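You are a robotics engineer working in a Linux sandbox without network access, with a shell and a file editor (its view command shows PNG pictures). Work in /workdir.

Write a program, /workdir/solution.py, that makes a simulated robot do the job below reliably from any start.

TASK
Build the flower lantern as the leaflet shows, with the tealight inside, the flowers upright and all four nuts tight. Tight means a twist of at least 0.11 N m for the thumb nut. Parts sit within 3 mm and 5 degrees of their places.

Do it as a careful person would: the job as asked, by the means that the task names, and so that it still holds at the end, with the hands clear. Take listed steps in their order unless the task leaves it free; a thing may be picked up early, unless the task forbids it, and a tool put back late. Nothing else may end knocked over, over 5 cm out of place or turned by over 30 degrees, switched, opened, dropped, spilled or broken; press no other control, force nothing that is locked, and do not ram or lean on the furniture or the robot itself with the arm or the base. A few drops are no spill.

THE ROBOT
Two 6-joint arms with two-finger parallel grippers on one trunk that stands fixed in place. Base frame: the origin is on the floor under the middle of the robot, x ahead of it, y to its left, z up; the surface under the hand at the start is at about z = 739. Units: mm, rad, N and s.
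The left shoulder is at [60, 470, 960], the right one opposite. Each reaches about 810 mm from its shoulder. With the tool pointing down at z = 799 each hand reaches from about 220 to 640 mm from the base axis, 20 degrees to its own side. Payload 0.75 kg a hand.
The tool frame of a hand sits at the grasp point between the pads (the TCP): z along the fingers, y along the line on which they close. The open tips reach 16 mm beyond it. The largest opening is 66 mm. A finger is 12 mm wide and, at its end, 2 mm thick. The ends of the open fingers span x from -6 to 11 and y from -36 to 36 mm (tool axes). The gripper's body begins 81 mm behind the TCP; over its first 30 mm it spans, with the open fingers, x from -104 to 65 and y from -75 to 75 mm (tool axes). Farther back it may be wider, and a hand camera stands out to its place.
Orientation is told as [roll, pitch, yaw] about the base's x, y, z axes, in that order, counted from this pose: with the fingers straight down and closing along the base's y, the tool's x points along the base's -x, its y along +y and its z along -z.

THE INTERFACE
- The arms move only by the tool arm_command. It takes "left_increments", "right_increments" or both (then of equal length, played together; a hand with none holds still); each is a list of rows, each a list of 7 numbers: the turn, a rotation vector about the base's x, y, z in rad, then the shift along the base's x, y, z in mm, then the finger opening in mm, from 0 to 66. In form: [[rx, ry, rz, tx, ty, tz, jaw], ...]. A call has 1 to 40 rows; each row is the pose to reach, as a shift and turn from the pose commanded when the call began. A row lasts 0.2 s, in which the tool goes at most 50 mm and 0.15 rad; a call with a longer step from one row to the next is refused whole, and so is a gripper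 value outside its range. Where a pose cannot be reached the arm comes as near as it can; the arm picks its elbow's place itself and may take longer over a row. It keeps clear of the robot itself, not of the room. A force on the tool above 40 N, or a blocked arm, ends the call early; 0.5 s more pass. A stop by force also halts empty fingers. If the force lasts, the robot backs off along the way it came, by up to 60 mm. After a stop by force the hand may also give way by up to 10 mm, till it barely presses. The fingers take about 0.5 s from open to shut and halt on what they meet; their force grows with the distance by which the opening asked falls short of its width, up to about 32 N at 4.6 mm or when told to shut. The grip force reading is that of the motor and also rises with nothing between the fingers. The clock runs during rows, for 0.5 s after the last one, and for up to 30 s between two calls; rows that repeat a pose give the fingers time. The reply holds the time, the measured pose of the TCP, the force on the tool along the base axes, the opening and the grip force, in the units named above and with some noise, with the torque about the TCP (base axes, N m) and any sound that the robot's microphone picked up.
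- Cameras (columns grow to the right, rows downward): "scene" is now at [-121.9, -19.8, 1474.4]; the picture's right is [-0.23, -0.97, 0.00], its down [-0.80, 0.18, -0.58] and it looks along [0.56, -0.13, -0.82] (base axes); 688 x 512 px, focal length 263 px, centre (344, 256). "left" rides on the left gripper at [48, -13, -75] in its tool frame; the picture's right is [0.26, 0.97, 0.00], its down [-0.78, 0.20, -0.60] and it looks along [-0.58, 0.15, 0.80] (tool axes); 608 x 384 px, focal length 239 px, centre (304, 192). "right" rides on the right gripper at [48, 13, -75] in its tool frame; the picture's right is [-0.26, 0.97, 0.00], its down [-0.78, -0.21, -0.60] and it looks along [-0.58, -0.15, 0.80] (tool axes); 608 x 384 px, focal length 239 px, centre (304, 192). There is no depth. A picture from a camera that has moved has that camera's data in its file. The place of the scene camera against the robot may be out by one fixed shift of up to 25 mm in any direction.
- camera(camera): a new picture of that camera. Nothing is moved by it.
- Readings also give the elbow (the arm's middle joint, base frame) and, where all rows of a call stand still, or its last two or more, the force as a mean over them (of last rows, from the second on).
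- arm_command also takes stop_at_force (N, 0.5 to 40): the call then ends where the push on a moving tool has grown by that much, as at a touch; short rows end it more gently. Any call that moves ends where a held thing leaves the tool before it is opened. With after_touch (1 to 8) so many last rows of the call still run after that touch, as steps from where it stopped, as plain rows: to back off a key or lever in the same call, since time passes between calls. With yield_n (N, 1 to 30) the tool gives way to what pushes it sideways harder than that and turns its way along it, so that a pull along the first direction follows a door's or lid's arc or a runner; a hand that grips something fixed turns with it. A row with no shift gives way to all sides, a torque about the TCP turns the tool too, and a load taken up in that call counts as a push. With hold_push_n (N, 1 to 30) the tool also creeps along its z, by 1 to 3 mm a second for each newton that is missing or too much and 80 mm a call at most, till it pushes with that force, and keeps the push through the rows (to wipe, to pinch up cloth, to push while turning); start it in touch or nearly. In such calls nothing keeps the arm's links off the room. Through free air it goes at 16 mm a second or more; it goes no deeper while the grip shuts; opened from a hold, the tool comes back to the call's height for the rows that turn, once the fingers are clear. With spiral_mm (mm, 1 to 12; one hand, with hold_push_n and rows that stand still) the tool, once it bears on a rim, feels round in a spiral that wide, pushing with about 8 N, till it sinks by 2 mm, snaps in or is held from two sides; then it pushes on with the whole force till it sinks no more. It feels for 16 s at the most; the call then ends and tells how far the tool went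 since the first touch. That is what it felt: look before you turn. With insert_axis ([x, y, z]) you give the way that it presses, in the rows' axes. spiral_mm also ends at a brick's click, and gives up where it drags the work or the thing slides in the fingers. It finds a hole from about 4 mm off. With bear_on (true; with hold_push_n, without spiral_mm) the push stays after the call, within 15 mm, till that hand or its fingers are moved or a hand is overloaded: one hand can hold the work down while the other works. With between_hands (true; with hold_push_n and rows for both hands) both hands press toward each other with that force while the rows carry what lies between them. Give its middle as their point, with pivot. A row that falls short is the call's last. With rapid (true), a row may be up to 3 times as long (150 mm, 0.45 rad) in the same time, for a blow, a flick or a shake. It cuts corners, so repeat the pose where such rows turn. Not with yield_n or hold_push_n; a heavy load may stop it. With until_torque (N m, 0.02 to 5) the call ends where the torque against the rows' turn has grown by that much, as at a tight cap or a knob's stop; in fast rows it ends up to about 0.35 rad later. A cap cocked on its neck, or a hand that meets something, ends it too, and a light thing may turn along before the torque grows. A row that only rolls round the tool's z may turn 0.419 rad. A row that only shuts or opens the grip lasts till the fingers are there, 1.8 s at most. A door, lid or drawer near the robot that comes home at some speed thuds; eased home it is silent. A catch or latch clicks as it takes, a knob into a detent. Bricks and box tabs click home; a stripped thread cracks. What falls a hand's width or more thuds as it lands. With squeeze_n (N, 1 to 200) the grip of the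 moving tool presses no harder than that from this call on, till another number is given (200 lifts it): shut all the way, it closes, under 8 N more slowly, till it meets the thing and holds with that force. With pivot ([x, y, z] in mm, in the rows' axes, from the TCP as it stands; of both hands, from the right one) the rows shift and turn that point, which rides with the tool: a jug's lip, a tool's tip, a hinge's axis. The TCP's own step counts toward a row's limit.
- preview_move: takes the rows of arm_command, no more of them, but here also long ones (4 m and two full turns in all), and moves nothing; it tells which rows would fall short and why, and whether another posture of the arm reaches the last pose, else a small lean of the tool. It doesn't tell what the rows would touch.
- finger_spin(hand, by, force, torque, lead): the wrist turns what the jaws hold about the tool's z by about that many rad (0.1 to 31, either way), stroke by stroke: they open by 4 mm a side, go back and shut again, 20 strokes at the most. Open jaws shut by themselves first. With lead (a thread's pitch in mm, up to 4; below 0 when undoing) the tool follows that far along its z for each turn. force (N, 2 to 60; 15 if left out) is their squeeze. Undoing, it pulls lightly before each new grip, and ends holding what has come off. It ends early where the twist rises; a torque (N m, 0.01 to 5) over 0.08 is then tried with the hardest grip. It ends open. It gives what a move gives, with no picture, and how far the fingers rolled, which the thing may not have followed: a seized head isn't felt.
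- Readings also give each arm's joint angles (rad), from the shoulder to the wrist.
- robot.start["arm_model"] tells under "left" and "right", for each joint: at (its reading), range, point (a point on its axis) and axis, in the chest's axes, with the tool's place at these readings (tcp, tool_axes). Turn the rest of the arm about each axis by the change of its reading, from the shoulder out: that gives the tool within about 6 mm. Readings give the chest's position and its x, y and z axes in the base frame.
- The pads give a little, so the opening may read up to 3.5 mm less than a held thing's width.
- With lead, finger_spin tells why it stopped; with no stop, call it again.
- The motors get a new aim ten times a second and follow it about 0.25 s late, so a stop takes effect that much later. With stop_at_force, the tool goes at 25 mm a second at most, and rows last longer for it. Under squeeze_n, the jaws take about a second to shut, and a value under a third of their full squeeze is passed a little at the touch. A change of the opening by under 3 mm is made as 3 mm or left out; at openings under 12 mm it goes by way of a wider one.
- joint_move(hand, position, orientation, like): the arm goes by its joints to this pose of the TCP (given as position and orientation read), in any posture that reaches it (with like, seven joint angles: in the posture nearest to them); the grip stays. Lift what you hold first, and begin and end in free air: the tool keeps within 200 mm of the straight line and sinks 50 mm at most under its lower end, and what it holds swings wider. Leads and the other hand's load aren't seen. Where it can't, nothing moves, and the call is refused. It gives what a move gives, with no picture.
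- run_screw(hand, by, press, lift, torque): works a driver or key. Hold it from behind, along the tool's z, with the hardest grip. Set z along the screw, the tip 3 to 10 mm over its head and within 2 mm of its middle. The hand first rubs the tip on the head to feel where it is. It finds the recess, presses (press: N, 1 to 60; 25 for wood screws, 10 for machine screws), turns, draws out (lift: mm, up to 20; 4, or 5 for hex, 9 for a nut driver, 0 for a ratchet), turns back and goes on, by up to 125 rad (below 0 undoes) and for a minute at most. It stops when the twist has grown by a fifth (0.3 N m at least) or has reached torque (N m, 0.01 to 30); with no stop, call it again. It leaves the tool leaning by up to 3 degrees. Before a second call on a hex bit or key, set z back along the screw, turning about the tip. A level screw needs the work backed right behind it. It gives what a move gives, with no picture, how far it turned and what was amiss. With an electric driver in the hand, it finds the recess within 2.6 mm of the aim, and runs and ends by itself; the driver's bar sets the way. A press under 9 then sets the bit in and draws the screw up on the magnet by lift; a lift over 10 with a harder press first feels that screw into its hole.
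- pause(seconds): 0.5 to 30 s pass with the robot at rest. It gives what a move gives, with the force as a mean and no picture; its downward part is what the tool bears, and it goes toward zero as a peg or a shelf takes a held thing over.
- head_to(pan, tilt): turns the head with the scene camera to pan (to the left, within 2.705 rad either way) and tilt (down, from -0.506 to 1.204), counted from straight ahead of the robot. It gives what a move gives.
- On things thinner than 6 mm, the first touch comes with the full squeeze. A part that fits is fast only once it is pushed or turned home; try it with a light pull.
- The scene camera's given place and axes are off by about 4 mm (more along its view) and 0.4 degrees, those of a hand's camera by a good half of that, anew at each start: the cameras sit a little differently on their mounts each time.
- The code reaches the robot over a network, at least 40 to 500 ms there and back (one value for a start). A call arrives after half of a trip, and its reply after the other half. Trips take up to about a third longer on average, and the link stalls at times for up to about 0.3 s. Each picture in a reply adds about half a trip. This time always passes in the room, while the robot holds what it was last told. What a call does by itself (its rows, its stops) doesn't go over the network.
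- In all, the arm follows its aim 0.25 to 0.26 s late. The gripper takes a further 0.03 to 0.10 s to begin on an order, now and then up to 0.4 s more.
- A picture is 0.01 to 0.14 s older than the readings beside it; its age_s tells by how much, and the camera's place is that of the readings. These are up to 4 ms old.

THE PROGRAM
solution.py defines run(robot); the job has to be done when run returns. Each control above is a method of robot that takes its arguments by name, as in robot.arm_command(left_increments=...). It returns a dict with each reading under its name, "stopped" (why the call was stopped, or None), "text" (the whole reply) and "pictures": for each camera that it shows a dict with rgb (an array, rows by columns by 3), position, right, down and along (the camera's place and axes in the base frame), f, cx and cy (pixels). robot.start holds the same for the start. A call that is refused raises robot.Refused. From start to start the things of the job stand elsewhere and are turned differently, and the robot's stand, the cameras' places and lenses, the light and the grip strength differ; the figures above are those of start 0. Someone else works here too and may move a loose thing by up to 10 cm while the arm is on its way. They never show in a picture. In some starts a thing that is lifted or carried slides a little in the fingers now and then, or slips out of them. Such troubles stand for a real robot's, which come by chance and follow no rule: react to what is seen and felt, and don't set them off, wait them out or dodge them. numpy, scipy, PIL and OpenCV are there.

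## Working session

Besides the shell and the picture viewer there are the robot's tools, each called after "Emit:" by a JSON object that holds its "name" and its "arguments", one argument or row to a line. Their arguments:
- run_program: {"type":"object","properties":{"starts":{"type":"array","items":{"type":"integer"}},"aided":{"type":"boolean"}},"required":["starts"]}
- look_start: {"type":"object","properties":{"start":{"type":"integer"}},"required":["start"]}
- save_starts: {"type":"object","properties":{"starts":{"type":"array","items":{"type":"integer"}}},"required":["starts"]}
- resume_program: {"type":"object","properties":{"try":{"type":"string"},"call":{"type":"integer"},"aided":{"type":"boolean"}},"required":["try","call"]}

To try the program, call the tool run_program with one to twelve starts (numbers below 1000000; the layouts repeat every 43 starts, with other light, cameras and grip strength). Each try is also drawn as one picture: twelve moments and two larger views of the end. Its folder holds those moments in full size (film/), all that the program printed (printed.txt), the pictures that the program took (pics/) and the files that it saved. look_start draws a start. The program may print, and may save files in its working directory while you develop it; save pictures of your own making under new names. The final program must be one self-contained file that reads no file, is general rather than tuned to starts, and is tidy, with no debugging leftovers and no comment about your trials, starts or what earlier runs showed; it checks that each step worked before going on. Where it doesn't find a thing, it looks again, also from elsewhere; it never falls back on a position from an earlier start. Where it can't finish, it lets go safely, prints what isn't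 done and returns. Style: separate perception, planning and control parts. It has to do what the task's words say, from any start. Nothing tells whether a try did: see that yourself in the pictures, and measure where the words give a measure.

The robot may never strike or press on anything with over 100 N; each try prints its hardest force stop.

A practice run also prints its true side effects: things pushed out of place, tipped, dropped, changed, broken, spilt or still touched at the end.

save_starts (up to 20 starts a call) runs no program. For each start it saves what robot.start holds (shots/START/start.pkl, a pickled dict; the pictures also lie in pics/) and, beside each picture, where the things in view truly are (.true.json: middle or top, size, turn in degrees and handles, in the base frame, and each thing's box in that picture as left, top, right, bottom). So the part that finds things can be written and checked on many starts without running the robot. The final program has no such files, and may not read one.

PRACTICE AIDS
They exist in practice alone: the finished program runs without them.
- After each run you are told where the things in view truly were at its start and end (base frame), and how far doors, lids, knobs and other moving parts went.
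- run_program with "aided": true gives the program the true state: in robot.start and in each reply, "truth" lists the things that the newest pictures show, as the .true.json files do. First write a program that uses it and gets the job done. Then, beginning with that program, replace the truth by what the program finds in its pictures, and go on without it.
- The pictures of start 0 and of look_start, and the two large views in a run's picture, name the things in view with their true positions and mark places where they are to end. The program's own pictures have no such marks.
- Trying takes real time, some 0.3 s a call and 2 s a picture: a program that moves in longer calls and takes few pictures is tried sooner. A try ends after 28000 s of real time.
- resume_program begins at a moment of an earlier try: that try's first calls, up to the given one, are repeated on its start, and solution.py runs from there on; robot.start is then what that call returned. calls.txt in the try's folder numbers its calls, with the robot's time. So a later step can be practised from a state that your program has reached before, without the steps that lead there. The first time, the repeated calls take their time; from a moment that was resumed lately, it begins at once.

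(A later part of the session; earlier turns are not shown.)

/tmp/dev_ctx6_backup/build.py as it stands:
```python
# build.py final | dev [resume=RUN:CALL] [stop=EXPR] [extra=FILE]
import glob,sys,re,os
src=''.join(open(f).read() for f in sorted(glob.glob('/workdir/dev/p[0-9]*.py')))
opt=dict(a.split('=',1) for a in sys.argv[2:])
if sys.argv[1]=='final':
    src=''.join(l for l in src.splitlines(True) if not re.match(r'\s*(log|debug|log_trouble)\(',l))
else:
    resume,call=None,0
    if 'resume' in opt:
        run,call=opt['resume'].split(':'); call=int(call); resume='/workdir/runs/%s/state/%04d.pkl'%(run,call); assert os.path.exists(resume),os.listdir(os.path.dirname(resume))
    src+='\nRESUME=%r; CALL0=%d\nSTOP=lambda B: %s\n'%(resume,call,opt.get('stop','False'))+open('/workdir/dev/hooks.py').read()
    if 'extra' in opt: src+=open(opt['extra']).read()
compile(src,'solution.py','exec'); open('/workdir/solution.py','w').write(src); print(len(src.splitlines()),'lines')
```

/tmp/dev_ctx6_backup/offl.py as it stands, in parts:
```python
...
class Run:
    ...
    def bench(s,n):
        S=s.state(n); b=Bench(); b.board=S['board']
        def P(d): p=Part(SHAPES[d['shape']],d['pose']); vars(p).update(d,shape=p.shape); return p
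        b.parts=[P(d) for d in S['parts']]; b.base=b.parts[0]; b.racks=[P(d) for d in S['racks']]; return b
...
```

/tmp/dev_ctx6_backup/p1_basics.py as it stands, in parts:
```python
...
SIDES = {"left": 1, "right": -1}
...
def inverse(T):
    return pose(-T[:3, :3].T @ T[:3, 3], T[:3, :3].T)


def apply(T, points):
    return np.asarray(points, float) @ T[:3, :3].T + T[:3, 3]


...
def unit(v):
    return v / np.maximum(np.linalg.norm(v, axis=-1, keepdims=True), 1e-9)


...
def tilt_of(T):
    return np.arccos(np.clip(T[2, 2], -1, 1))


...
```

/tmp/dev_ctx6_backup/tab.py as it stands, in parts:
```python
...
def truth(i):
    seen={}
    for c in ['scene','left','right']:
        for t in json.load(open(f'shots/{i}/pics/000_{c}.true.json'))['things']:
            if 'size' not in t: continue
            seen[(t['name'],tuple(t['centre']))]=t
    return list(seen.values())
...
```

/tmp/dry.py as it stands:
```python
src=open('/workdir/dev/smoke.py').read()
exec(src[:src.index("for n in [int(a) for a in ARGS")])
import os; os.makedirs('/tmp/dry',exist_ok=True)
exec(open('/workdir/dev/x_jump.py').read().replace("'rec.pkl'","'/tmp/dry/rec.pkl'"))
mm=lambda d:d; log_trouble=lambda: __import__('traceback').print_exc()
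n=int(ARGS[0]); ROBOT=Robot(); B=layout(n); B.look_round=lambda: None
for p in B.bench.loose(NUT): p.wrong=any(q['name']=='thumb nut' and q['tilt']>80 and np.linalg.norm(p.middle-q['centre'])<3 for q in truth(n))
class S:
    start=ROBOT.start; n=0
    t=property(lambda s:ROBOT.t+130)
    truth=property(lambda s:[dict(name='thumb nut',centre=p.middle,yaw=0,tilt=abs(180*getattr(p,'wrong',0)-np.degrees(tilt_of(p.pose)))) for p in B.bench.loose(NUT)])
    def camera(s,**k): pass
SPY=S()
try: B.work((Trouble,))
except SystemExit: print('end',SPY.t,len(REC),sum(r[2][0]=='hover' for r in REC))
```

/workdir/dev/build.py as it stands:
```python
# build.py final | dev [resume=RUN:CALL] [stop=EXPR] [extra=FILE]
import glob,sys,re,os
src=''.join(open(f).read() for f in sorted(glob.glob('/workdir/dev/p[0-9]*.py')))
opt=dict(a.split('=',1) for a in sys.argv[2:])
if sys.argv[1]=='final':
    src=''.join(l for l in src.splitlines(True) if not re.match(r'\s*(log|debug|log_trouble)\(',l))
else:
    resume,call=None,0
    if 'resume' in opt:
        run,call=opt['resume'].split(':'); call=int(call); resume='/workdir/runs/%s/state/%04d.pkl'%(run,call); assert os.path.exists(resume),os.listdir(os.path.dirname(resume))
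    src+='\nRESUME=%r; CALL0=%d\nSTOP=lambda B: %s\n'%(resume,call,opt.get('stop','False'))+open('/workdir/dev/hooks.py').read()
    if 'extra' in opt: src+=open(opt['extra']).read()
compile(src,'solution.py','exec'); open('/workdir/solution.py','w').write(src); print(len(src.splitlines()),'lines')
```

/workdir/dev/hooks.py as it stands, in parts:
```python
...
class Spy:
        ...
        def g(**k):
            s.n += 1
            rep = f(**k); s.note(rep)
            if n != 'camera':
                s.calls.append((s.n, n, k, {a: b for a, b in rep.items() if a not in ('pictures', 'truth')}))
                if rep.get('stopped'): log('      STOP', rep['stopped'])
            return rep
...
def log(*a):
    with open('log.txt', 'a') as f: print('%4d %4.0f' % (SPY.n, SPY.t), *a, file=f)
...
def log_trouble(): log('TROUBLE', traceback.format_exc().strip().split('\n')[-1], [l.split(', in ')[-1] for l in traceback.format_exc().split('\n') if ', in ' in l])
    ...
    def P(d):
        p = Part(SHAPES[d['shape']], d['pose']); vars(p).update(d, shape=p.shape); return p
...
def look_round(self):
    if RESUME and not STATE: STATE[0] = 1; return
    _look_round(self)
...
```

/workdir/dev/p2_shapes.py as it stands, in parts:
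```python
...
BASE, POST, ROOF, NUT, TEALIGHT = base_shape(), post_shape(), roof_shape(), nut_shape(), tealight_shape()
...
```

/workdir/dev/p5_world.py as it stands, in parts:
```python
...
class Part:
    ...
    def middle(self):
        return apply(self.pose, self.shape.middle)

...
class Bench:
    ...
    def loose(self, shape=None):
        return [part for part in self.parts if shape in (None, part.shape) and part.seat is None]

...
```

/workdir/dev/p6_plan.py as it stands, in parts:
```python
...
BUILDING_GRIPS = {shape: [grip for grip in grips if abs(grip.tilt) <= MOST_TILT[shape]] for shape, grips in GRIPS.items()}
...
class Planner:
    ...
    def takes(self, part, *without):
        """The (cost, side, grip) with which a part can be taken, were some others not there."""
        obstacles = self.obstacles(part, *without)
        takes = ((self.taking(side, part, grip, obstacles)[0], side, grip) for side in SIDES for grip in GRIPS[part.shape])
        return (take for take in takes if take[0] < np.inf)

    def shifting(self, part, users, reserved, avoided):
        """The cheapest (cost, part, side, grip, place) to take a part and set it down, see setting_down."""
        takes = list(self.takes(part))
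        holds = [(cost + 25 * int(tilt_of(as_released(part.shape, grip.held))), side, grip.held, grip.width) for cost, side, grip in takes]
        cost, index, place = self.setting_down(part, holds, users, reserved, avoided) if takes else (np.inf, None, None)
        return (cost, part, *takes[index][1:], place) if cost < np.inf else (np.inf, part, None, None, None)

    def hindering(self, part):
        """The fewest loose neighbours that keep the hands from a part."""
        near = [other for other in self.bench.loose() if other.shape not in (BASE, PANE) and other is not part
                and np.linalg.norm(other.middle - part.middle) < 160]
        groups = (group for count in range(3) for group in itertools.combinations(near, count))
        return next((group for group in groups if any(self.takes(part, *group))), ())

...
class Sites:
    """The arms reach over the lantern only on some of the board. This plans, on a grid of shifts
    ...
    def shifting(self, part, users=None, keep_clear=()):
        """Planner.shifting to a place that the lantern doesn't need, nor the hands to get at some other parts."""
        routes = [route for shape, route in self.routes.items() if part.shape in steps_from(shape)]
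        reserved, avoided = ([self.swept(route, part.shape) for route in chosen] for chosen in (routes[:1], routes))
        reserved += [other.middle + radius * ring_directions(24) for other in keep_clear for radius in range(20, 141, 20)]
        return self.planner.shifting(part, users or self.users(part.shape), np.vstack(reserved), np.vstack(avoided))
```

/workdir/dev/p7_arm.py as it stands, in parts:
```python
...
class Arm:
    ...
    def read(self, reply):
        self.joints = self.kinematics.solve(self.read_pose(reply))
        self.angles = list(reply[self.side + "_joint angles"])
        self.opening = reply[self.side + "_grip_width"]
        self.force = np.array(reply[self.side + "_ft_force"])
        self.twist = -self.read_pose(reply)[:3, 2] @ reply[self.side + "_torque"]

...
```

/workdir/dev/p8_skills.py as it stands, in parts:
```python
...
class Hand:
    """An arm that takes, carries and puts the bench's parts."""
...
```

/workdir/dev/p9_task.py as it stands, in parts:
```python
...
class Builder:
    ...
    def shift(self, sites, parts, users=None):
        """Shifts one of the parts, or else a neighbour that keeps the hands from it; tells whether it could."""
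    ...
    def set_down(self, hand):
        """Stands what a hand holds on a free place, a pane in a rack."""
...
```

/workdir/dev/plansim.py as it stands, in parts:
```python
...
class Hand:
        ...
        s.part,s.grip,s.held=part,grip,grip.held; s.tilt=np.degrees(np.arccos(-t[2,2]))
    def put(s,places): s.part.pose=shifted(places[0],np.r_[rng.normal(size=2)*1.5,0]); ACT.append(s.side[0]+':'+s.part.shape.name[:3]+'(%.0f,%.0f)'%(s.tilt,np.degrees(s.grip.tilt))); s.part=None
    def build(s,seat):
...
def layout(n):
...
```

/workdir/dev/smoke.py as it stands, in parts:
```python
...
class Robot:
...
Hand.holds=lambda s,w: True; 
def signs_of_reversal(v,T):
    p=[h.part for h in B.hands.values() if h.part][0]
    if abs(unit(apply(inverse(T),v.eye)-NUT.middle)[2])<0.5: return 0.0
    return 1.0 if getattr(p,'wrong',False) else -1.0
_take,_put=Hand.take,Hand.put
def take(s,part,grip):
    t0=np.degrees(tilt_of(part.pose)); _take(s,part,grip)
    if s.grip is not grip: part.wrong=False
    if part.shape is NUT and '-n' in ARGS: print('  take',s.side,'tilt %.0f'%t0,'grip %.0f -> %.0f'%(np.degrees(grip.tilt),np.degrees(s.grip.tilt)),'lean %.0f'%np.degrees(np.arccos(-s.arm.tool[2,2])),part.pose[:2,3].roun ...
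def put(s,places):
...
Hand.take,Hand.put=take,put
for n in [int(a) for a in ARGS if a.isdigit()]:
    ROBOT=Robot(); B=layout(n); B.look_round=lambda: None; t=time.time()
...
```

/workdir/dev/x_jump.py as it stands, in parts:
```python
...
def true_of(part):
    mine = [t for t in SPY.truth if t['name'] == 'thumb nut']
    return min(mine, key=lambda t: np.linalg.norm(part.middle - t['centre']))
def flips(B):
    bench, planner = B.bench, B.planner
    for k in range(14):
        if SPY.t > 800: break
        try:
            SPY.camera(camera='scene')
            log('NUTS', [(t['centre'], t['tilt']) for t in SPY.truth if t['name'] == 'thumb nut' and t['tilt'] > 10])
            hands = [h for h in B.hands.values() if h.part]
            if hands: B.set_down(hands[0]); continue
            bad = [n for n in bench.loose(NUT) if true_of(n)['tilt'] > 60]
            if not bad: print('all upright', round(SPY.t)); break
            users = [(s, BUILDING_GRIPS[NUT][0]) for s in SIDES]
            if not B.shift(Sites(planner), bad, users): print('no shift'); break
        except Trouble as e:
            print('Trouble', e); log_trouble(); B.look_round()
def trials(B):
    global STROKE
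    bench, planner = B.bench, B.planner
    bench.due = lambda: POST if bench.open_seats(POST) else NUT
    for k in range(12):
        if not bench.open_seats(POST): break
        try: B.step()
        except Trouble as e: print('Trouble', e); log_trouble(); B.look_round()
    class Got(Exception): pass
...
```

```bash
cd /workdir; export OMP_NUM_THREADS=1 OPENBLAS_NUM_THREADS=1; for p in "24 12" "15 40"; do set -- $p; (timeout 500 python3 /tmp/dry.py $1 -n > /tmp/a.txt 2>&1) & (timeout 500 python3 /tmp/dry.py $2 -n > /tmp/b.txt 2>&1); wait; tail -n 9 /tmp/a.txt; tail -n 9 /tmp/b.txt; done
```

```text
no shift
end 130 0 0
  take right tilt 90 grip -120 -> -120 lean 30 [ 318. -298.]
  put released at 90 lean 30 -> 90 [ 344. -266.  760.]
  take right tilt 90 grip -80 -> 100 lean 10 [ 336. -274.]
  put released at 90 lean 10 -> 90 [ 335. -273.  760.]
  take right tilt 90 grip 60 -> 60 lean 30 [ 335. -273.]
  put released at 34 lean 26 -> 0 [ 340. -270.  750.]
all upright 199
end 198.55 0 0
  take right tilt 90 grip 100 -> -80 lean 10 [ 418. -404.]
  put released at 34 lean 46 -> 0 [ 285. -190.  750.]
all upright 160
end 160.15 0 0
  take right tilt 90 grip -70 -> 110 lean 20 [ 283. -313.]
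  put released at 90 lean 20 -> 90 [ 290. -276.  760.]
  take right tilt 90 grip 60 -> 60 lean 30 [ 290. -276.]
  put released at 34 lean 26 -> 0 [ 290. -270.  750.]
all upright 179
end 178.95 0 0
```

```bash
cd /workdir; cat > /tmp/d2.py <<'EOF'
src=open('/workdir/dev/smoke.py').read()
exec(src[:src.index("for n in [int(a) for a in ARGS")])
for n in (24,23):
    ROBOT=Robot(); B=layout(n); P=B.planner
    print([(p.shape.name,p.middle.round()) for p in B.bench.loose() if p.shape not in (POST,)])
    for p in B.bench.loose(NUT):
        print(n,p.middle.round(),len(list(P.takes(p))),[o.shape.name for o in P.hindering(p)])
EOF
python3 /tmp/d2.py; python3 dev/plansim.py 24 23
```

```text
[('base', array([460.,  -2., 810.])), ('tealight', array([587., 189., 766.])), ('roof', array([342., 288., 771.])), ('pane', array([495., -90., 793.])), ('pane', array([ 495., -146.,  793.])), ('pane', array([ 495., -202.,  793.])), ('pane', array([ 495., -258.,  793.])), ('nut', array([329.,  22., 756.])), ('nut', array([573., -37., 757.])), ('nut', array([ 425., -247.,  756.])), ('nut', array([ 605., -272.,  747.]))]
24 [329.  22. 756.] 18 []
24 [573. -37. 757.] 0 []
24 [ 425. -247.  756.] 9 []
24 [ 605. -272.  747.] 1 []
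[('base', array([425., -20., 810.])), ('tealight', array([ 540., -110.,  765.])), ('roof', array([305., 281., 771.])), ('pane', array([ 445., -140.,  793.])), ('pane', array([ 445., -196.,  793.])), ('pane', array([ 445., -252.,  793.])), ('pane', array([ 445., -308.,  793.])), ('nut', array([ 217., -113.,  750.])), ('nut', array([ 380., -118.,  756.])), ('nut', array([ 538., -252.,  751.])), ('nut', array([ 538., -297.,  751.]))]
23 [ 217. -113.  750.] 6 []
23 [ 380. -118.  756.] 7 []
23 [ 538. -252.  751.] 0 []
23 [ 538. -297.  751.] 0 []Traceback (most recent call last):
  File "/workdir/dev/plansim.py", line 57, in <module>
    B.step()
    ~~~~~~^^
  File "/workdir/dev/p9_task.py", line 138, in step
    return self.move_lantern(sites)
           ~~~~~~~~~~~~~~~~~^^^^^^^
  File "/workdir/dev/p9_task.py", line 111, in move_lantern
    if not any(self.shift(sites, [part for part in blockers if part.shape.radius == size]) for size in sizes):
           ~~~^^^^^^^^^^^^^^^^^^^^^^^^^^^^^^^^^^^^^^^^^^^^^^^^^^^^^^^^^^^^^^^^^^^^^^^^^^^^^^^^^^^^^^^^^^^^^^^
  File "/workdir/dev/p9_task.py", line 111, in <genexpr>
    if not any(self.shift(sites, [part for part in blockers if part.shape.radius == size]) for size in sizes):
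               ~~~~~~~~~~^^^^^^^^^^^^^^^^^^^^^^^^^^^^^^^^^^^^^^^^^^^^^^^^^^^^^^^^^^^^^^^^^
  File "/workdir/dev/p9_task.py", line 72, in shift
    if hand.placing([place]) is not None:
       ^^^^^^^^^^^^
AttributeError: 'Hand' object has no attribute 'placing'
```

```bash
cd /workdir; sed -i 's/^    def put(s,places): s.part.pose=/    def placing(s,places): return places[0]\n&/' dev/plansim.py; cat > /tmp/d2.py <<'EOF'
src=open('/workdir/dev/smoke.py').read()
exec(src[:src.index("for n in [int(a) for a in ARGS")])
ROBOT=Robot(); B=layout(24); P=B.planner
p=B.bench.loose(NUT)[3]; print([(c,s,np.degrees(g.tilt)) for c,s,g in P.takes(p)])
S=Sites(P); print(S.shifting(p)[0], S.shifting(p,[(s, BUILDING_GRIPS[NUT][0]) for s in SIDES])[0])
print([(t['name'],t['centre'],t['tilt']) for t in truth(24) if 'nut' in t['name']], p.pose)
EOF
python3 /tmp/d2.py
```

```text
[(np.float64(3.043456185024812), 'right', np.float64(20.0))]
inf inf
[('thumb nut', [329.0, 22.0, 756.0], 0), ('thumb nut', [573.0, -37.0, 757.0], 0), ('thumb nut', [425.0, -247.0, 756.0], 0), ('thumb nut', [605.0, -272.0, 747.0], 180)] [[  -0.36   -0.93    0.    605.  ]
 [   0.93   -0.36    0.   -272.  ]
 [   0.      0.      1.    741.25]
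 [   0.      0.      0.      1.  ]]
```

```bash
cd /workdir; python3 - <<'EOF'
s=open('dev/x_jump.py').read()
a=s.index('def flips(B):'); b=s.index('def trials(B):')
s=s[:a]+'''def flips(B):
    global signs_of_reversal
    bench, planner, real, sign, nut = B.bench, B.planner, signs_of_reversal, [1], None
    signs_of_reversal = lambda v, T: sign[0] * real(v, T)
    for k in range(30):
        if SPY.t > 790: break
        try:
            SPY.camera(camera='scene')
            log('NUTS', sign, [(t['centre'], t['tilt']) for t in SPY.truth if t['name'] == 'thumb nut' and t['tilt'] > 10])
            hands = [h for h in B.hands.values() if h.part]
            if hands: B.set_down(hands[0]); continue
            if nut not in bench.parts: nut = max(bench.loose(NUT), key=lambda n: true_of(n)['tilt'] + np.degrees(tilt_of(n.pose)))
            if abs(true_of(nut)['tilt'] - 90 + 90 * sign[0]) < 10 and tilt_of(nut.pose) < 0.2:
                print('flipped', round(SPY.t), end='; '); sign[0] *= -1
            users = [(s, BUILDING_GRIPS[NUT][0]) for s in SIDES]
            if not B.shift(Sites(planner), [nut], users): print('no shift'); break
        except Trouble as e:
            print('Trouble', e); log_trouble(); B.look_round()
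'''+s[b:]
open('dev/x_jump.py','w').write(s)
d=open('/tmp/dry.py').read()
d=d.replace("SPY=S()","""SPY=S()
def signs_of_reversal(v,T):
    p=[h.part for h in B.hands.values() if h.part][0]
    if abs(unit(apply(inverse(T),v.eye)-NUT.middle)[2])<0.5: return 0.0
    return 1.0 if getattr(p,'wrong',False) else -1.0
def take(s,part,grip):
    w=getattr(part,'wrong',False); _t2(s,part,grip)
    if s.grip is not grip: part.wrong=not w
_t2=Hand.take; Hand.take=take""")
open('/tmp/dry.py','w').write(d)
EOF
export OMP_NUM_THREADS=1 OPENBLAS_NUM_THREADS=1; (timeout 500 python3 /tmp/dry.py 12 > /tmp/a.txt 2>&1) & (timeout 500 python3 /tmp/dry.py 40 > /tmp/b.txt 2>&1); wait; tail -n 9 /tmp/a.txt; tail -n 9 /tmp/b.txt;  python3 dev/build.py dev extra=dev/x_jump.py
```

```text
flipped 199; flipped 270; flipped 341; flipped 412; flipped 483; flipped 554; flipped 625; flipped 696; flipped 767; end 811.1499999999991 0 0
flipped 179; flipped 251; flipped 322; flipped 393; flipped 464; flipped 535; flipped 606; flipped 677; flipped 748; end 791.5499999999993 0 0
2612 lines
```

```bash
cd /workdir; ls runs | tail -3; tail -5 solution.py
```

```text
033_start72
033_start77
033_start86
    B.look_round(); B.started = True
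    SPY.camera(camera='scene')
    (flips if any(t['name'] == 'thumb nut' and t['tilt'] > 60 for t in SPY.truth) or any(tilt_of(n.pose) > 1 for n in B.bench.loose(NUT)) else trials)(B)
    raise SystemExit
Builder.work = work
```

Emit:
{"name": "run_program", "arguments": {
  "starts": [3,46,89,132,16,59,102,145,55,58,83,98],
  "aided": true
}}

```text
start 3: the program ran to its end; ended at 491 s after 314 calls; force stops 0; side effects: ln nut0 is still touched; ln nut0 does not stay where it was left; picture: runs/034_start3/film.png
truly, at the start (base frame, mm): lantern base middle [307.0, -18.0, 809.0], turned -99.0 degrees; battery tealight middle [523.0, 37.0, 769.0], turned 12.0 degrees; lantern roof middle [302.0, 166.0, 771.0], turned -19.0 degrees; grooved post middle [475.0, 255.0, 796.0], turned -90.0 degrees; flower pane middle [445.0, -140.0, 793.0], turned 0.0 degrees; grooved post middle [475.0, 183.0, 796.0], turned -90.0 degrees; flower pane middle [445.0, -196.0, 793.0], turned 0.0 degrees; grooved post middle [400.0, 255.0, 796.0], turned -90.0 degrees; flower pane middle [445.0, -252.0, 793.0], turned 0.0 degrees; grooved post middle [400.0, 183.0, 796.0], turned -90.0 degrees; flower pane middle [445.0, -308.0, 793.0], turned 0.0 degrees; thumb nut middle [337.0, -199.0, 756.0], turned -39.0 degrees; thumb nut middle [433.0, -44.0, 756.0], turned 175.0 degrees; thumb nut middle [536.0, -246.0, 752.0], turned -30.0 degrees; lantern making board middle [375.0, -20.0, 752.0], turned -90.0 degrees; grey silicone mat middle [478.0, -3.0, 741.0], turned 180.0 degrees
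truly, at the end (base frame, mm): lantern base middle [308.0, -19.0, 809.0], turned -98.0 degrees; lantern roof middle [302.0, 166.0, 771.0], turned -19.0 degrees; grooved post middle [353.0, 15.0, 810.0], turned 172.0 degrees; flower pane middle [445.0, -141.0, 793.0], turned 0.0 degrees; grooved post middle [274.0, 27.0, 810.0], turned 170.0 degrees; flower pane middle [445.0, -197.0, 793.0], turned 0.0 degrees; grooved post middle [342.0, -64.0, 810.0], turned 171.0 degrees; flower pane middle [445.0, -253.0, 793.0], turned 0.0 degrees; grooved post middle [263.0, -52.0, 810.0], turned 172.0 degrees; flower pane middle [445.0, -309.0, 793.0], turned 0.0 degrees; thumb nut middle [357.0, 19.0, 885.0], turned -10.0 degrees; thumb nut middle [433.0, -44.0, 756.0], turned 175.0 degrees; lantern making board middle [375.0, -20.0, 752.0], turned -90.0 degrees; grey silicone mat middle [478.0, -3.0, 741.0], turned 180.0 degrees; lantern leaflet middle [685.0, -60.0, 874.0], turned -90.0 degrees; olive craft mat middle [755.0, 92.0, 740.0], turned 180.0 degrees
Trouble the nut isn't seen between the fingers
stopped
calls 314 sim 490 real 1430 cpu 51

start 46: the program ran to its end; ended at 547 s after 364 calls; force stops 0; side effects: ln nut0 is still touched; picture: runs/034_start46/film.png
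truly, at the start (base frame, mm): lantern base middle [307.0, -18.0, 809.0], turned -99.0 degrees; battery tealight middle [523.0, 37.0, 769.0], turned 12.0 degrees; lantern roof middle [302.0, 166.0, 771.0], turned -19.0 degrees; grooved post middle [475.0, 255.0, 796.0], turned -90.0 degrees; flower pane middle [445.0, -140.0, 793.0], turned 0.0 degrees; grooved post middle [475.0, 183.0, 796.0], turned -90.0 degrees; flower pane middle [445.0, -196.0, 793.0], turned 0.0 degrees; grooved post middle [400.0, 255.0, 796.0], turned -90.0 degrees; flower pane middle [445.0, -252.0, 793.0], turned 0.0 degrees; grooved post middle [400.0, 183.0, 796.0], turned -90.0 degrees; flower pane middle [445.0, -308.0, 793.0], turned 0.0 degrees; thumb nut middle [337.0, -199.0, 756.0], turned -39.0 degrees; thumb nut middle [433.0, -44.0, 756.0], turned 175.0 degrees; thumb nut middle [504.0, -323.0, 757.0], turned 21.0 degrees; thumb nut middle [536.0, -246.0, 752.0], turned -30.0 degrees; lantern making board middle [375.0, -20.0, 752.0], turned -90.0 degrees
truly, at the end (base frame, mm): lantern base middle [314.0, -17.0, 812.0], turned -87.0 degrees; battery tealight middle [523.0, 37.0, 769.0], turned 12.0 degrees; lantern roof middle [302.0, 166.0, 771.0], turned -19.0 degrees; grooved post middle [272.0, 21.0, 810.0], turned -176.0 degrees; flower pane middle [445.0, -141.0, 793.0], turned 0.0 degrees; grooved post middle [356.0, -54.0, 814.0], turned -177.0 degrees; flower pane middle [445.0, -197.0, 793.0], turned 0.0 degrees; grooved post middle [353.0, 25.0, 811.0], turned -87.0 degrees; flower pane middle [445.0, -253.0, 793.0], turned 0.0 degrees; grooved post middle [277.0, -58.0, 814.0], turned -177.0 degrees; flower pane middle [445.0, -309.0, 793.0], turned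 0.0 degrees; thumb nut middle [433.0, -44.0, 756.0], turned 175.0 degrees; lantern making board middle [375.0, -20.0, 752.0], turned -90.0 degrees; grey silicone mat middle [479.0, -3.0, 741.0], turned 180.0 degrees; lantern leaflet middle [685.0, -60.0, 874.0], turned -90.0 degrees; olive craft mat middle [755.0, 92.0, 740.0], turned 180.0 degrees
Trouble the nut isn't seen between the fingers
Trouble the right arm was stopped: stopped in row 3 (right hand): the held thing left the tool; the commanded pose is now the measured one
stopped
calls 364 sim 547 real 1498 cpu 51

start 89: the program ran to its end; ended at 725 s after 529 calls; force stops 0; side effects: none; picture: runs/034_start89/film.png
truly, at the start (base frame, mm): lantern base middle [307.0, -18.0, 809.0], turned -99.0 degrees; battery tealight middle [523.0, 37.0, 769.0], turned 12.0 degrees; lantern roof middle [302.0, 166.0, 771.0], turned -19.0 degrees; grooved post middle [475.0, 255.0, 796.0], turned -90.0 degrees; flower pane middle [445.0, -140.0, 793.0], turned 0.0 degrees; grooved post middle [475.0, 183.0, 796.0], turned -90.0 degrees; flower pane middle [445.0, -196.0, 793.0], turned 0.0 degrees; grooved post middle [400.0, 255.0, 796.0], turned -90.0 degrees; flower pane middle [445.0, -252.0, 793.0], turned 0.0 degrees; grooved post middle [400.0, 183.0, 796.0], turned -90.0 degrees; flower pane middle [445.0, -308.0, 793.0], turned 0.0 degrees; thumb nut middle [337.0, -199.0, 756.0], turned -39.0 degrees; thumb nut middle [433.0, -44.0, 756.0], turned 175.0 degrees; thumb nut middle [536.0, -246.0, 752.0], turned -30.0 degrees; lantern making board middle [375.0, -20.0, 752.0], turned -90.0 degrees; grey silicone mat middle [478.0, -3.0, 741.0], turned 180.0 degrees
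truly, at the end (base frame, mm): lantern base middle [308.0, -17.0, 809.0], turned -85.0 degrees; lantern roof middle [303.0, 166.0, 771.0], turned -19.0 degrees; grooved post middle [345.0, 26.0, 810.0], turned -175.0 degrees; flower pane middle [445.0, -141.0, 793.0], turned 0.0 degrees; grooved post middle [265.0, 19.0, 810.0], turned -176.0 degrees; flower pane middle [445.0, -197.0, 793.0], turned 0.0 degrees; grooved post middle [272.0, -61.0, 810.0], turned -85.0 degrees; flower pane middle [445.0, -253.0, 793.0], turned 0.0 degrees; grooved post middle [352.0, -54.0, 810.0], turned -175.0 degrees; flower pane middle [445.0, -309.0, 793.0], turned 0.0 degrees; thumb nut middle [237.0, -3.0, 756.0], turned -6.0 degrees; thumb nut middle [433.0, -44.0, 756.0], turned 174.0 degrees; lantern making board middle [375.0, -20.0, 752.0], turned -90.0 degrees; grey silicone mat middle [479.0, -3.0, 741.0], turned 180.0 degrees; lantern leaflet middle [685.0, -60.0, 874.0], turned -90.0 degrees
Trouble the post doesn't go in
Trouble the nut isn't seen between the fingers
stopped
calls 529 sim 725 real 2054 cpu 82

start 132: the program ran to its end; ended at 491 s after 333 calls; force stops 0; side effects: none; picture: runs/034_start132/film.png
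truly, at the start (base frame, mm): lantern base middle [307.0, -18.0, 809.0], turned -99.0 degrees; battery tealight middle [523.0, 37.0, 769.0], turned 12.0 degrees; lantern roof middle [302.0, 166.0, 771.0], turned -19.0 degrees; grooved post middle [475.0, 255.0, 796.0], turned -90.0 degrees; flower pane middle [445.0, -140.0, 793.0], turned 0.0 degrees; grooved post middle [475.0, 183.0, 796.0], turned -90.0 degrees; flower pane middle [445.0, -196.0, 793.0], turned 0.0 degrees; grooved post middle [400.0, 255.0, 796.0], turned -90.0 degrees; flower pane middle [445.0, -252.0, 793.0], turned 0.0 degrees; grooved post middle [400.0, 183.0, 796.0], turned -90.0 degrees; flower pane middle [445.0, -308.0, 793.0], turned 0.0 degrees; thumb nut middle [337.0, -199.0, 756.0], turned -39.0 degrees; thumb nut middle [433.0, -44.0, 756.0], turned 175.0 degrees; thumb nut middle [536.0, -246.0, 752.0], turned -30.0 degrees; lantern making board middle [375.0, -20.0, 752.0], turned -90.0 degrees; grey silicone mat middle [478.0, -3.0, 741.0], turned 180.0 degrees
truly, at the end (base frame, mm): lantern base middle [307.0, -5.0, 809.0], turned -83.0 degrees; battery tealight middle [523.0, 37.0, 769.0], turned 12.0 degrees; lantern roof middle [302.0, 166.0, 771.0], turned -19.0 degrees; grooved post middle [343.0, 40.0, 810.0], turned -173.0 degrees; flower pane middle [445.0, -141.0, 793.0], turned 0.0 degrees; grooved post middle [263.0, 30.0, 810.0], turned -173.0 degrees; flower pane middle [445.0, -197.0, 793.0], turned 0.0 degrees; grooved post middle [352.0, -40.0, 810.0], turned -173.0 degrees; flower pane middle [445.0, -253.0, 793.0], turned 0.0 degrees; grooved post middle [272.0, -49.0, 810.0], turned -173.0 degrees; flower pane middle [445.0, -309.0, 793.0],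 turned 0.0 degrees; thumb nut middle [433.0, -44.0, 756.0], turned 175.0 degrees; lantern making board middle [375.0, -20.0, 752.0], turned -90.0 degrees; grey silicone mat middle [478.0, -3.0, 741.0], turned 180.0 degrees; lantern leaflet middle [685.0, -60.0, 874.0], turned -90.0 degrees; olive craft mat middle [755.0, 92.0, 740.0], turned 180.0 degrees
Trouble the nut isn't seen between the fingers
stopped
calls 333 sim 490 real 1465 cpu 51

start 16: the program ran to its end; ended at 834 s after 626 calls; force stops 0; side effects: ln nut2 is still touched; picture: runs/034_start16/film.png
truly, at the start (base frame, mm): lantern base middle [357.0, -24.0, 809.0], turned -75.0 degrees; battery tealight middle [322.0, 282.0, 768.0], turned 83.0 degrees; lantern roof middle [350.0, 180.0, 771.0], turned -90.0 degrees; grooved post middle [525.0, 305.0, 796.0], turned -90.0 degrees; flower pane middle [495.0, -90.0, 793.0], turned 0.0 degrees; grooved post middle [525.0, 233.0, 796.0], turned -90.0 degrees; flower pane middle [495.0, -146.0, 793.0], turned 0.0 degrees; grooved post middle [450.0, 305.0, 796.0], turned -90.0 degrees; flower pane middle [495.0, -202.0, 793.0], turned 0.0 degrees; grooved post middle [450.0, 233.0, 796.0], turned -90.0 degrees; flower pane middle [495.0, -258.0, 793.0], turned 0.0 degrees; thumb nut middle [331.0, 80.0, 756.0], turned 38.0 degrees; thumb nut middle [280.0, 76.0, 756.0], turned 56.0 degrees; thumb nut middle [303.0, -284.0, 756.0], turned 61.0 degrees; thumb nut middle [344.0, -204.0, 756.0], turned 38.0 degrees; lantern making board middle [425.0, 30.0, 752.0], turned -90.0 degrees
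truly, at the end (base frame, mm): lantern base middle [377.0, -23.0, 809.0], turned -74.0 degrees; battery tealight middle [323.0, 283.0, 768.0], turned 83.0 degrees; lantern roof middle [351.0, 181.0, 771.0], turned -90.0 degrees; grooved post middle [405.0, 27.0, 810.0], turned -164.0 degrees; flower pane middle [495.0, -90.0, 793.0], turned 0.0 degrees; grooved post middle [426.0, -50.0, 810.0], turned -164.0 degrees; flower pane middle [495.0, -146.0, 793.0], turned 0.0 degrees; grooved post middle [327.0, 5.0, 810.0], turned -164.0 degrees; flower pane middle [495.0, -202.0, 793.0], turned 0.0 degrees; grooved post middle [350.0, -72.0, 810.0], turned -165.0 degrees; flower pane middle [495.0, -258.0, 793.0], turned 0.0 degrees; thumb nut middle [332.0, 81.0, 756.0], turned 38.0 degrees; thumb nut middle [281.0, 77.0, 756.0], turned 56.0 degrees; thumb nut middle [425.0, -49.0, 890.0], turned 68.0 degrees; thumb nut middle [345.0, -203.0, 756.0], turned 38.0 degrees; lantern making board middle [426.0, 31.0, 752.0], turned -90.0 degrees
stopped
calls 626 sim 834 real 2724 cpu 77

start 59: the program ran to its end; ended at 395 s after 275 calls; force stops 0; side effects: none; picture: runs/034_start59/film.png
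truly, at the start (base frame, mm): lantern base middle [357.0, -24.0, 809.0], turned -75.0 degrees; battery tealight middle [322.0, 282.0, 768.0], turned 83.0 degrees; lantern roof middle [350.0, 180.0, 771.0], turned -90.0 degrees; grooved post middle [525.0, 305.0, 796.0], turned -90.0 degrees; flower pane middle [495.0, -90.0, 793.0], turned 0.0 degrees; grooved post middle [525.0, 233.0, 796.0], turned -90.0 degrees; flower pane middle [495.0, -146.0, 793.0], turned 0.0 degrees; grooved post middle [450.0, 305.0, 796.0], turned -90.0 degrees; flower pane middle [495.0, -202.0, 793.0], turned 0.0 degrees; grooved post middle [450.0, 233.0, 796.0], turned -90.0 degrees; flower pane middle [495.0, -258.0, 793.0], turned 0.0 degrees; thumb nut middle [331.0, 80.0, 756.0], turned 38.0 degrees; thumb nut middle [280.0, 76.0, 756.0], turned 56.0 degrees; thumb nut middle [303.0, -284.0, 756.0], turned 61.0 degrees; thumb nut middle [344.0, -204.0, 756.0], turned 38.0 degrees; lantern making board middle [425.0, 30.0, 752.0], turned -90.0 degrees
truly, at the end (base frame, mm): lantern base middle [372.0, -17.0, 809.0], turned -69.0 degrees; battery tealight middle [322.0, 282.0, 768.0], turned 83.0 degrees; lantern roof middle [350.0, 180.0, 771.0], turned -90.0 degrees; grooved post middle [395.0, 34.0, 810.0], turned -159.0 degrees; flower pane middle [495.0, -90.0, 793.0], turned 0.0 degrees; grooved post middle [424.0, -40.0, 810.0], turned -159.0 degrees; flower pane middle [495.0, -146.0, 793.0], turned 0.0 degrees; grooved post middle [321.0, 5.0, 810.0], turned -159.0 degrees; flower pane middle [495.0, -202.0, 793.0], turned 0.0 degrees; grooved post middle [350.0, -69.0, 816.0], turned -137.0 degrees; flower pane middle [495.0, -258.0, 793.0], turned 0.0 degrees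; thumb nut middle [331.0, 80.0, 756.0], turned 38.0 degrees; thumb nut middle [280.0, 76.0, 756.0], turned 56.0 degrees; thumb nut middle [424.0, -40.0, 873.0], turned 27.0 degrees; thumb nut middle [344.0, -204.0, 756.0], turned 38.0 degrees; lantern making board middle [425.0, 30.0, 752.0], turned -90.0 degrees
Trouble the nut isn't seen between the fingers
stopped
calls 275 sim 395 real 1078 cpu 72

start 102: the program ran to its end; ended at 635 s after 472 calls; force stops 0; side effects: ln post0 is still touched; ln nut0 is still touched; picture: runs/034_start102/film.png
truly, at the start (base frame, mm): lantern base middle [357.0, -24.0, 809.0], turned -75.0 degrees; battery tealight middle [322.0, 282.0, 768.0], turned 83.0 degrees; lantern roof middle [350.0, 180.0, 771.0], turned -90.0 degrees; grooved post middle [525.0, 305.0, 796.0], turned -90.0 degrees; flower pane middle [495.0, -90.0, 793.0], turned 0.0 degrees; grooved post middle [525.0, 233.0, 796.0], turned -90.0 degrees; flower pane middle [495.0, -146.0, 793.0], turned 0.0 degrees; grooved post middle [450.0, 305.0, 796.0], turned -90.0 degrees; flower pane middle [495.0, -202.0, 793.0], turned 0.0 degrees; grooved post middle [450.0, 233.0, 796.0], turned -90.0 degrees; flower pane middle [495.0, -258.0, 793.0], turned 0.0 degrees; thumb nut middle [331.0, 80.0, 756.0], turned 38.0 degrees; thumb nut middle [280.0, 76.0, 756.0], turned 56.0 degrees; thumb nut middle [303.0, -284.0, 756.0], turned 61.0 degrees; thumb nut middle [344.0, -204.0, 756.0], turned 38.0 degrees; lantern making board middle [425.0, 30.0, 752.0], turned -90.0 degrees
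truly, at the end (base frame, mm): lantern base middle [370.0, -18.0, 837.0], turned -77.0 degrees; battery tealight middle [322.0, 280.0, 768.0], turned 83.0 degrees; lantern roof middle [350.0, 178.0, 771.0], turned -90.0 degrees; grooved post middle [400.0, 30.0, 840.0], turned -168.0 degrees; flower pane middle [505.0, -86.0, 793.0], turned 0.0 degrees; grooved post middle [419.0, -48.0, 834.0], turned -167.0 degrees; flower pane middle [496.0, -148.0, 793.0], turned 0.0 degrees; grooved post middle [323.0, 12.0, 840.0], turned -167.0 degrees; flower pane middle [496.0, -204.0, 793.0], turned 0.0 degrees; grooved post middle [341.0, -66.0, 835.0], turned -167.0 degrees; flower pane middle [496.0, -260.0, 793.0], turned 0.0 degrees; thumb nut middle [402.0, 26.0, 902.0], turned 56.0 degrees; thumb nut middle [281.0, 74.0, 756.0], turned 56.0 degrees; thumb nut middle [304.0, -286.0, 756.0], turned 61.0 degrees; thumb nut middle [345.0, -206.0, 756.0], turned 38.0 degrees; lantern making board middle [426.0, 28.0, 752.0], turned -90.0 degrees
Trouble the lantern is not where it was
stopped
calls 472 sim 635 real 2001 cpu 53

start 145: the program ran to its end; ended at 499 s after 340 calls; force stops 0; side effects: ln nut0 is still touched; picture: runs/034_start145/film.png
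truly, at the start (base frame, mm): lantern base middle [357.0, -24.0, 809.0], turned -75.0 degrees; battery tealight middle [322.0, 282.0, 768.0], turned 83.0 degrees; lantern roof middle [350.0, 180.0, 771.0], turned -90.0 degrees; grooved post middle [525.0, 305.0, 796.0], turned -90.0 degrees; flower pane middle [495.0, -90.0, 793.0], turned 0.0 degrees; grooved post middle [525.0, 233.0, 796.0], turned -90.0 degrees; flower pane middle [495.0, -146.0, 793.0], turned 0.0 degrees; grooved post middle [450.0, 305.0, 796.0], turned -90.0 degrees; flower pane middle [495.0, -202.0, 793.0], turned 0.0 degrees; grooved post middle [450.0, 233.0, 796.0], turned -90.0 degrees; flower pane middle [495.0, -258.0, 793.0], turned 0.0 degrees; thumb nut middle [331.0, 80.0, 756.0], turned 38.0 degrees; thumb nut middle [280.0, 76.0, 756.0], turned 56.0 degrees; thumb nut middle [303.0, -284.0, 756.0], turned 61.0 degrees; thumb nut middle [344.0, -204.0, 756.0], turned 38.0 degrees; lantern making board middle [425.0, 30.0, 752.0], turned -90.0 degrees
truly, at the end (base frame, mm): lantern base middle [367.0, -20.0, 809.0], turned -77.0 degrees; battery tealight middle [322.0, 281.0, 768.0], turned 83.0 degrees; lantern roof middle [350.0, 179.0, 771.0], turned -90.0 degrees; grooved post middle [397.0, 28.0, 810.0], turned -166.0 degrees; flower pane middle [495.0, -92.0, 793.0], turned 0.0 degrees; grooved post middle [414.0, -50.0, 816.0], turned 167.0 degrees; flower pane middle [495.0, -148.0, 793.0], turned 0.0 degrees; grooved post middle [319.0, 10.0, 810.0], turned -167.0 degrees; flower pane middle [495.0, -204.0, 793.0], turned 0.0 degrees; grooved post middle [337.0, -68.0, 810.0], turned -167.0 degrees; flower pane middle [495.0, -260.0, 793.0], turned 0.0 degrees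; thumb nut middle [395.0, 23.0, 884.0], turned 58.0 degrees; thumb nut middle [280.0, 75.0, 756.0], turned 56.0 degrees; thumb nut middle [303.0, -285.0, 756.0], turned 61.0 degrees; thumb nut middle [344.0, -205.0, 756.0], turned 38.0 degrees; lantern making board middle [425.0, 29.0, 752.0], turned -90.0 degrees
Trouble the nut isn't seen between the fingers
stopped
calls 340 sim 499 real 1514 cpu 52

start 55: the program ran to its end; ended at 792 s after 526 calls; force stops 0; side effects: none; picture: runs/034_start55/film.png
truly, at the start (base frame, mm): lantern base middle [451.0, 27.0, 810.0], turned -168.0 degrees; battery tealight middle [464.0, -83.0, 769.0], turned 122.0 degrees; lantern roof middle [356.0, 266.0, 771.0], turned -158.0 degrees; grooved post middle [575.0, 305.0, 796.0], turned -90.0 degrees; flower pane middle [545.0, -90.0, 793.0], turned 0.0 degrees; grooved post middle [575.0, 233.0, 796.0], turned -90.0 degrees; flower pane middle [545.0, -146.0, 793.0], turned 0.0 degrees; grooved post middle [500.0, 305.0, 796.0], turned -90.0 degrees; flower pane middle [545.0, -202.0, 793.0], turned 0.0 degrees; grooved post middle [500.0, 233.0, 796.0], turned -90.0 degrees; flower pane middle [545.0, -258.0, 793.0], turned 0.0 degrees; thumb nut middle [313.0, -301.0, 748.0], turned -63.0 degrees; thumb nut middle [548.0, -36.0, 756.0], turned 161.0 degrees; thumb nut middle [461.0, -177.0, 756.0], turned 104.0 degrees; thumb nut middle [390.0, -169.0, 756.0], turned 24.0 degrees; lantern making board middle [475.0, 30.0, 752.0], turned -90.0 degrees
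truly, at the end (base frame, mm): lantern base middle [451.0, 27.0, 810.0], turned -167.0 degrees; battery tealight middle [464.0, -83.0, 769.0], turned 122.0 degrees; lantern roof middle [356.0, 266.0, 771.0], turned -158.0 degrees; grooved post middle [575.0, 305.0, 796.0], turned -90.0 degrees; flower pane middle [545.0, -90.0, 793.0], turned 0.0 degrees; grooved post middle [575.0, 233.0, 796.0], turned -90.0 degrees; flower pane middle [545.0, -146.0, 793.0], turned 0.0 degrees; grooved post middle [500.0, 305.0, 796.0], turned -90.0 degrees; flower pane middle [545.0, -197.0, 793.0], turned 0.0 degrees; grooved post middle [500.0, 233.0, 796.0], turned -90.0 degrees; flower pane middle [545.0, -258.0, 793.0], turned 0.0 degrees; thumb nut middle [337.0, -266.0, 756.0], turned -143.0 degrees; thumb nut middle [548.0, -36.0, 756.0], turned 161.0 degrees; thumb nut middle [461.0, -177.0, 756.0], turned 105.0 degrees; thumb nut middle [390.0, -169.0, 756.0], turned 24.0 degrees; large blue mat middle [405.0, -460.0, 740.0], turned 174.0 degrees
flipped 221; Trouble the right arm was stopped: stopped in row 5 (right hand): the held thing left the tool; the commanded pose is now the measured one
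Trouble the nut is not where it was
Trouble the grip missed the nut
flipped 633; flipped 718; stopped
calls 526 sim 792 real 1299 cpu 127

start 58: the program ran to its end; ended at 338 s after 217 calls; force stops 0; side effects: none; picture: runs/034_start58/film.png
truly, at the start (base frame, mm): lantern base middle [425.0, -70.0, 810.0], turned -90.0 degrees; battery tealight middle [506.0, 79.0, 769.0], turned -147.0 degrees; lantern roof middle [273.0, -29.0, 771.0], turned -131.0 degrees; grooved post middle [475.0, 205.0, 796.0], turned -90.0 degrees; flower pane middle [445.0, -190.0, 793.0], turned 0.0 degrees; grooved post middle [475.0, 133.0, 796.0], turned -90.0 degrees; flower pane middle [445.0, -246.0, 793.0], turned 0.0 degrees; grooved post middle [400.0, 205.0, 796.0], turned -90.0 degrees; flower pane middle [445.0, -302.0, 793.0], turned 0.0 degrees; grooved post middle [400.0, 133.0, 796.0], turned -90.0 degrees; flower pane middle [445.0, -358.0, 793.0], turned 0.0 degrees; thumb nut middle [420.0, -409.0, 748.0], turned -155.0 degrees; thumb nut middle [239.0, -244.0, 756.0], turned 103.0 degrees; thumb nut middle [252.0, -346.0, 756.0], turned -75.0 degrees; lantern making board middle [375.0, -70.0, 752.0], turned -90.0 degrees; grey silicone mat middle [478.0, -53.0, 741.0], turned 180.0 degrees
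truly, at the end (base frame, mm): lantern base middle [425.0, -70.0, 810.0], turned -90.0 degrees; battery tealight middle [506.0, 79.0, 769.0], turned -147.0 degrees; lantern roof middle [273.0, -29.0, 771.0], turned -131.0 degrees; grooved post middle [475.0, 205.0, 796.0], turned -90.0 degrees; flower pane middle [445.0, -190.0, 793.0], turned 0.0 degrees; grooved post middle [475.0, 133.0, 796.0], turned -90.0 degrees; flower pane middle [445.0, -246.0, 793.0], turned 0.0 degrees; grooved post middle [400.0, 205.0, 796.0], turned -90.0 degrees; flower pane middle [445.0, -302.0, 793.0], turned 0.0 degrees; grooved post middle [400.0, 133.0, 796.0], turned -90.0 degrees; flower pane middle [445.0, -358.0, 793.0], turned 0.0 degrees; thumb nut middle [299.0, 158.0, 756.0], turned -15.0 degrees; thumb nut middle [239.0, -244.0, 756.0], turned 103.0 degrees; thumb nut middle [252.0, -346.0, 756.0], turned -75.0 degrees; large blue mat middle [305.0, -560.0, 740.0], turned 174.0 degrees; large blue mat middle [580.0, -463.0, 740.0], turned 177.0 degrees
flipped 140; flipped 216; Trouble the nut is not where it was
no shift
stopped
calls 217 sim 329 real 603 cpu 84

start 83: the program ran to its end; ended at 793 s after 485 calls; force stops 0; side effects: none; picture: runs/034_start83/film.png
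truly, at the start (base frame, mm): lantern base middle [475.0, 30.0, 810.0], turned -90.0 degrees; battery tealight middle [542.0, 364.0, 764.0], turned 35.0 degrees; lantern roof middle [325.0, 274.0, 771.0], turned 159.0 degrees; grooved post middle [525.0, 305.0, 796.0], turned -90.0 degrees; flower pane middle [495.0, -90.0, 793.0], turned 0.0 degrees; grooved post middle [525.0, 233.0, 796.0], turned -90.0 degrees; flower pane middle [495.0, -146.0, 793.0], turned 0.0 degrees; grooved post middle [450.0, 305.0, 796.0], turned -90.0 degrees; flower pane middle [495.0, -202.0, 793.0], turned 0.0 degrees; grooved post middle [450.0, 233.0, 796.0], turned -90.0 degrees; flower pane middle [495.0, -258.0, 793.0], turned 0.0 degrees; thumb nut middle [281.0, -307.0, 748.0], turned 22.0 degrees; thumb nut middle [332.0, 72.0, 756.0], turned 69.0 degrees; thumb nut middle [406.0, -203.0, 756.0], turned -76.0 degrees; thumb nut middle [349.0, -175.0, 756.0], turned -142.0 degrees; lantern making board middle [425.0, 30.0, 752.0], turned -90.0 degrees
truly, at the end (base frame, mm): lantern base middle [476.0, 31.0, 810.0], turned -90.0 degrees; battery tealight middle [542.0, 366.0, 764.0], turned 34.0 degrees; lantern roof middle [324.0, 274.0, 771.0], turned 160.0 degrees; grooved post middle [524.0, 306.0, 796.0], turned -89.0 degrees; flower pane middle [497.0, -89.0, 793.0], turned 0.0 degrees; grooved post middle [524.0, 234.0, 796.0], turned -90.0 degrees; flower pane middle [497.0, -145.0, 793.0], turned 0.0 degrees; grooved post middle [449.0, 306.0, 796.0], turned -90.0 degrees; flower pane middle [498.0, -201.0, 793.0], turned 0.0 degrees; grooved post middle [449.0, 234.0, 796.0], turned -90.0 degrees; flower pane middle [498.0, -257.0, 793.0], turned 0.0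 degrees; thumb nut middle [292.0, -276.0, 759.0], turned -118.0 degrees; thumb nut middle [333.0, 72.0, 756.0], turned 69.0 degrees; thumb nut middle [409.0, -203.0, 756.0], turned -76.0 degrees; thumb nut middle [352.0, -175.0, 756.0], turned -142.0 degrees; large blue mat middle [355.0, -460.0, 740.0], turned 174.0 degrees
flipped 152; flipped 242; flipped 328; flipped 414; flipped 505; Trouble the nut is not where it was
flipped 735; stopped
calls 485 sim 792 real 1459 cpu 121

start 98: the program ran to its end; ended at 793 s after 504 calls; force stops 0; side effects: none; picture: runs/034_start98/film.png
truly, at the start (base frame, mm): lantern base middle [451.0, 27.0, 810.0], turned -168.0 degrees; battery tealight middle [464.0, -83.0, 769.0], turned 122.0 degrees; lantern roof middle [356.0, 266.0, 771.0], turned -158.0 degrees; grooved post middle [575.0, 305.0, 796.0], turned -90.0 degrees; flower pane middle [545.0, -90.0, 793.0], turned 0.0 degrees; grooved post middle [575.0, 233.0, 796.0], turned -90.0 degrees; flower pane middle [545.0, -146.0, 793.0], turned 0.0 degrees; grooved post middle [500.0, 305.0, 796.0], turned -90.0 degrees; flower pane middle [545.0, -202.0, 793.0], turned 0.0 degrees; grooved post middle [500.0, 233.0, 796.0], turned -90.0 degrees; flower pane middle [545.0, -258.0, 793.0], turned 0.0 degrees; thumb nut middle [313.0, -301.0, 748.0], turned -63.0 degrees; thumb nut middle [548.0, -36.0, 756.0], turned 161.0 degrees; thumb nut middle [461.0, -177.0, 756.0], turned 104.0 degrees; thumb nut middle [390.0, -169.0, 756.0], turned 24.0 degrees; bag of wadding middle [474.0, -699.0, 775.0]
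truly, at the end (base frame, mm): lantern base middle [451.0, 27.0, 810.0], turned -167.0 degrees; battery tealight middle [465.0, -83.0, 769.0], turned 122.0 degrees; lantern roof middle [356.0, 266.0, 771.0], turned -158.0 degrees; grooved post middle [575.0, 305.0, 796.0], turned -90.0 degrees; flower pane middle [546.0, -90.0, 793.0], turned 0.0 degrees; grooved post middle [575.0, 233.0, 796.0], turned -90.0 degrees; flower pane middle [546.0, -146.0, 793.0], turned 0.0 degrees; grooved post middle [500.0, 305.0, 796.0], turned -90.0 degrees; flower pane middle [546.0, -202.0, 793.0], turned 0.0 degrees; grooved post middle [500.0, 233.0, 796.0], turned -90.0 degrees; flower pane middle [546.0, -258.0, 793.0], turned 0.0 degrees; thumb nut middle [342.0, -268.0, 756.0], turned -8.0 degrees; thumb nut middle [549.0, -36.0, 756.0], turned 161.0 degrees; thumb nut middle [462.0, -177.0, 756.0], turned 105.0 degrees; thumb nut middle [391.0, -169.0, 756.0], turned 24.0 degrees; large blue mat middle [405.0, -460.0, 740.0], turned 174.0 degrees
flipped 235; flipped 322; flipped 406; flipped 492; flipped 585; flipped 681; flipped 769; stopped
calls 504 sim 792 real 1480 cpu 129
```

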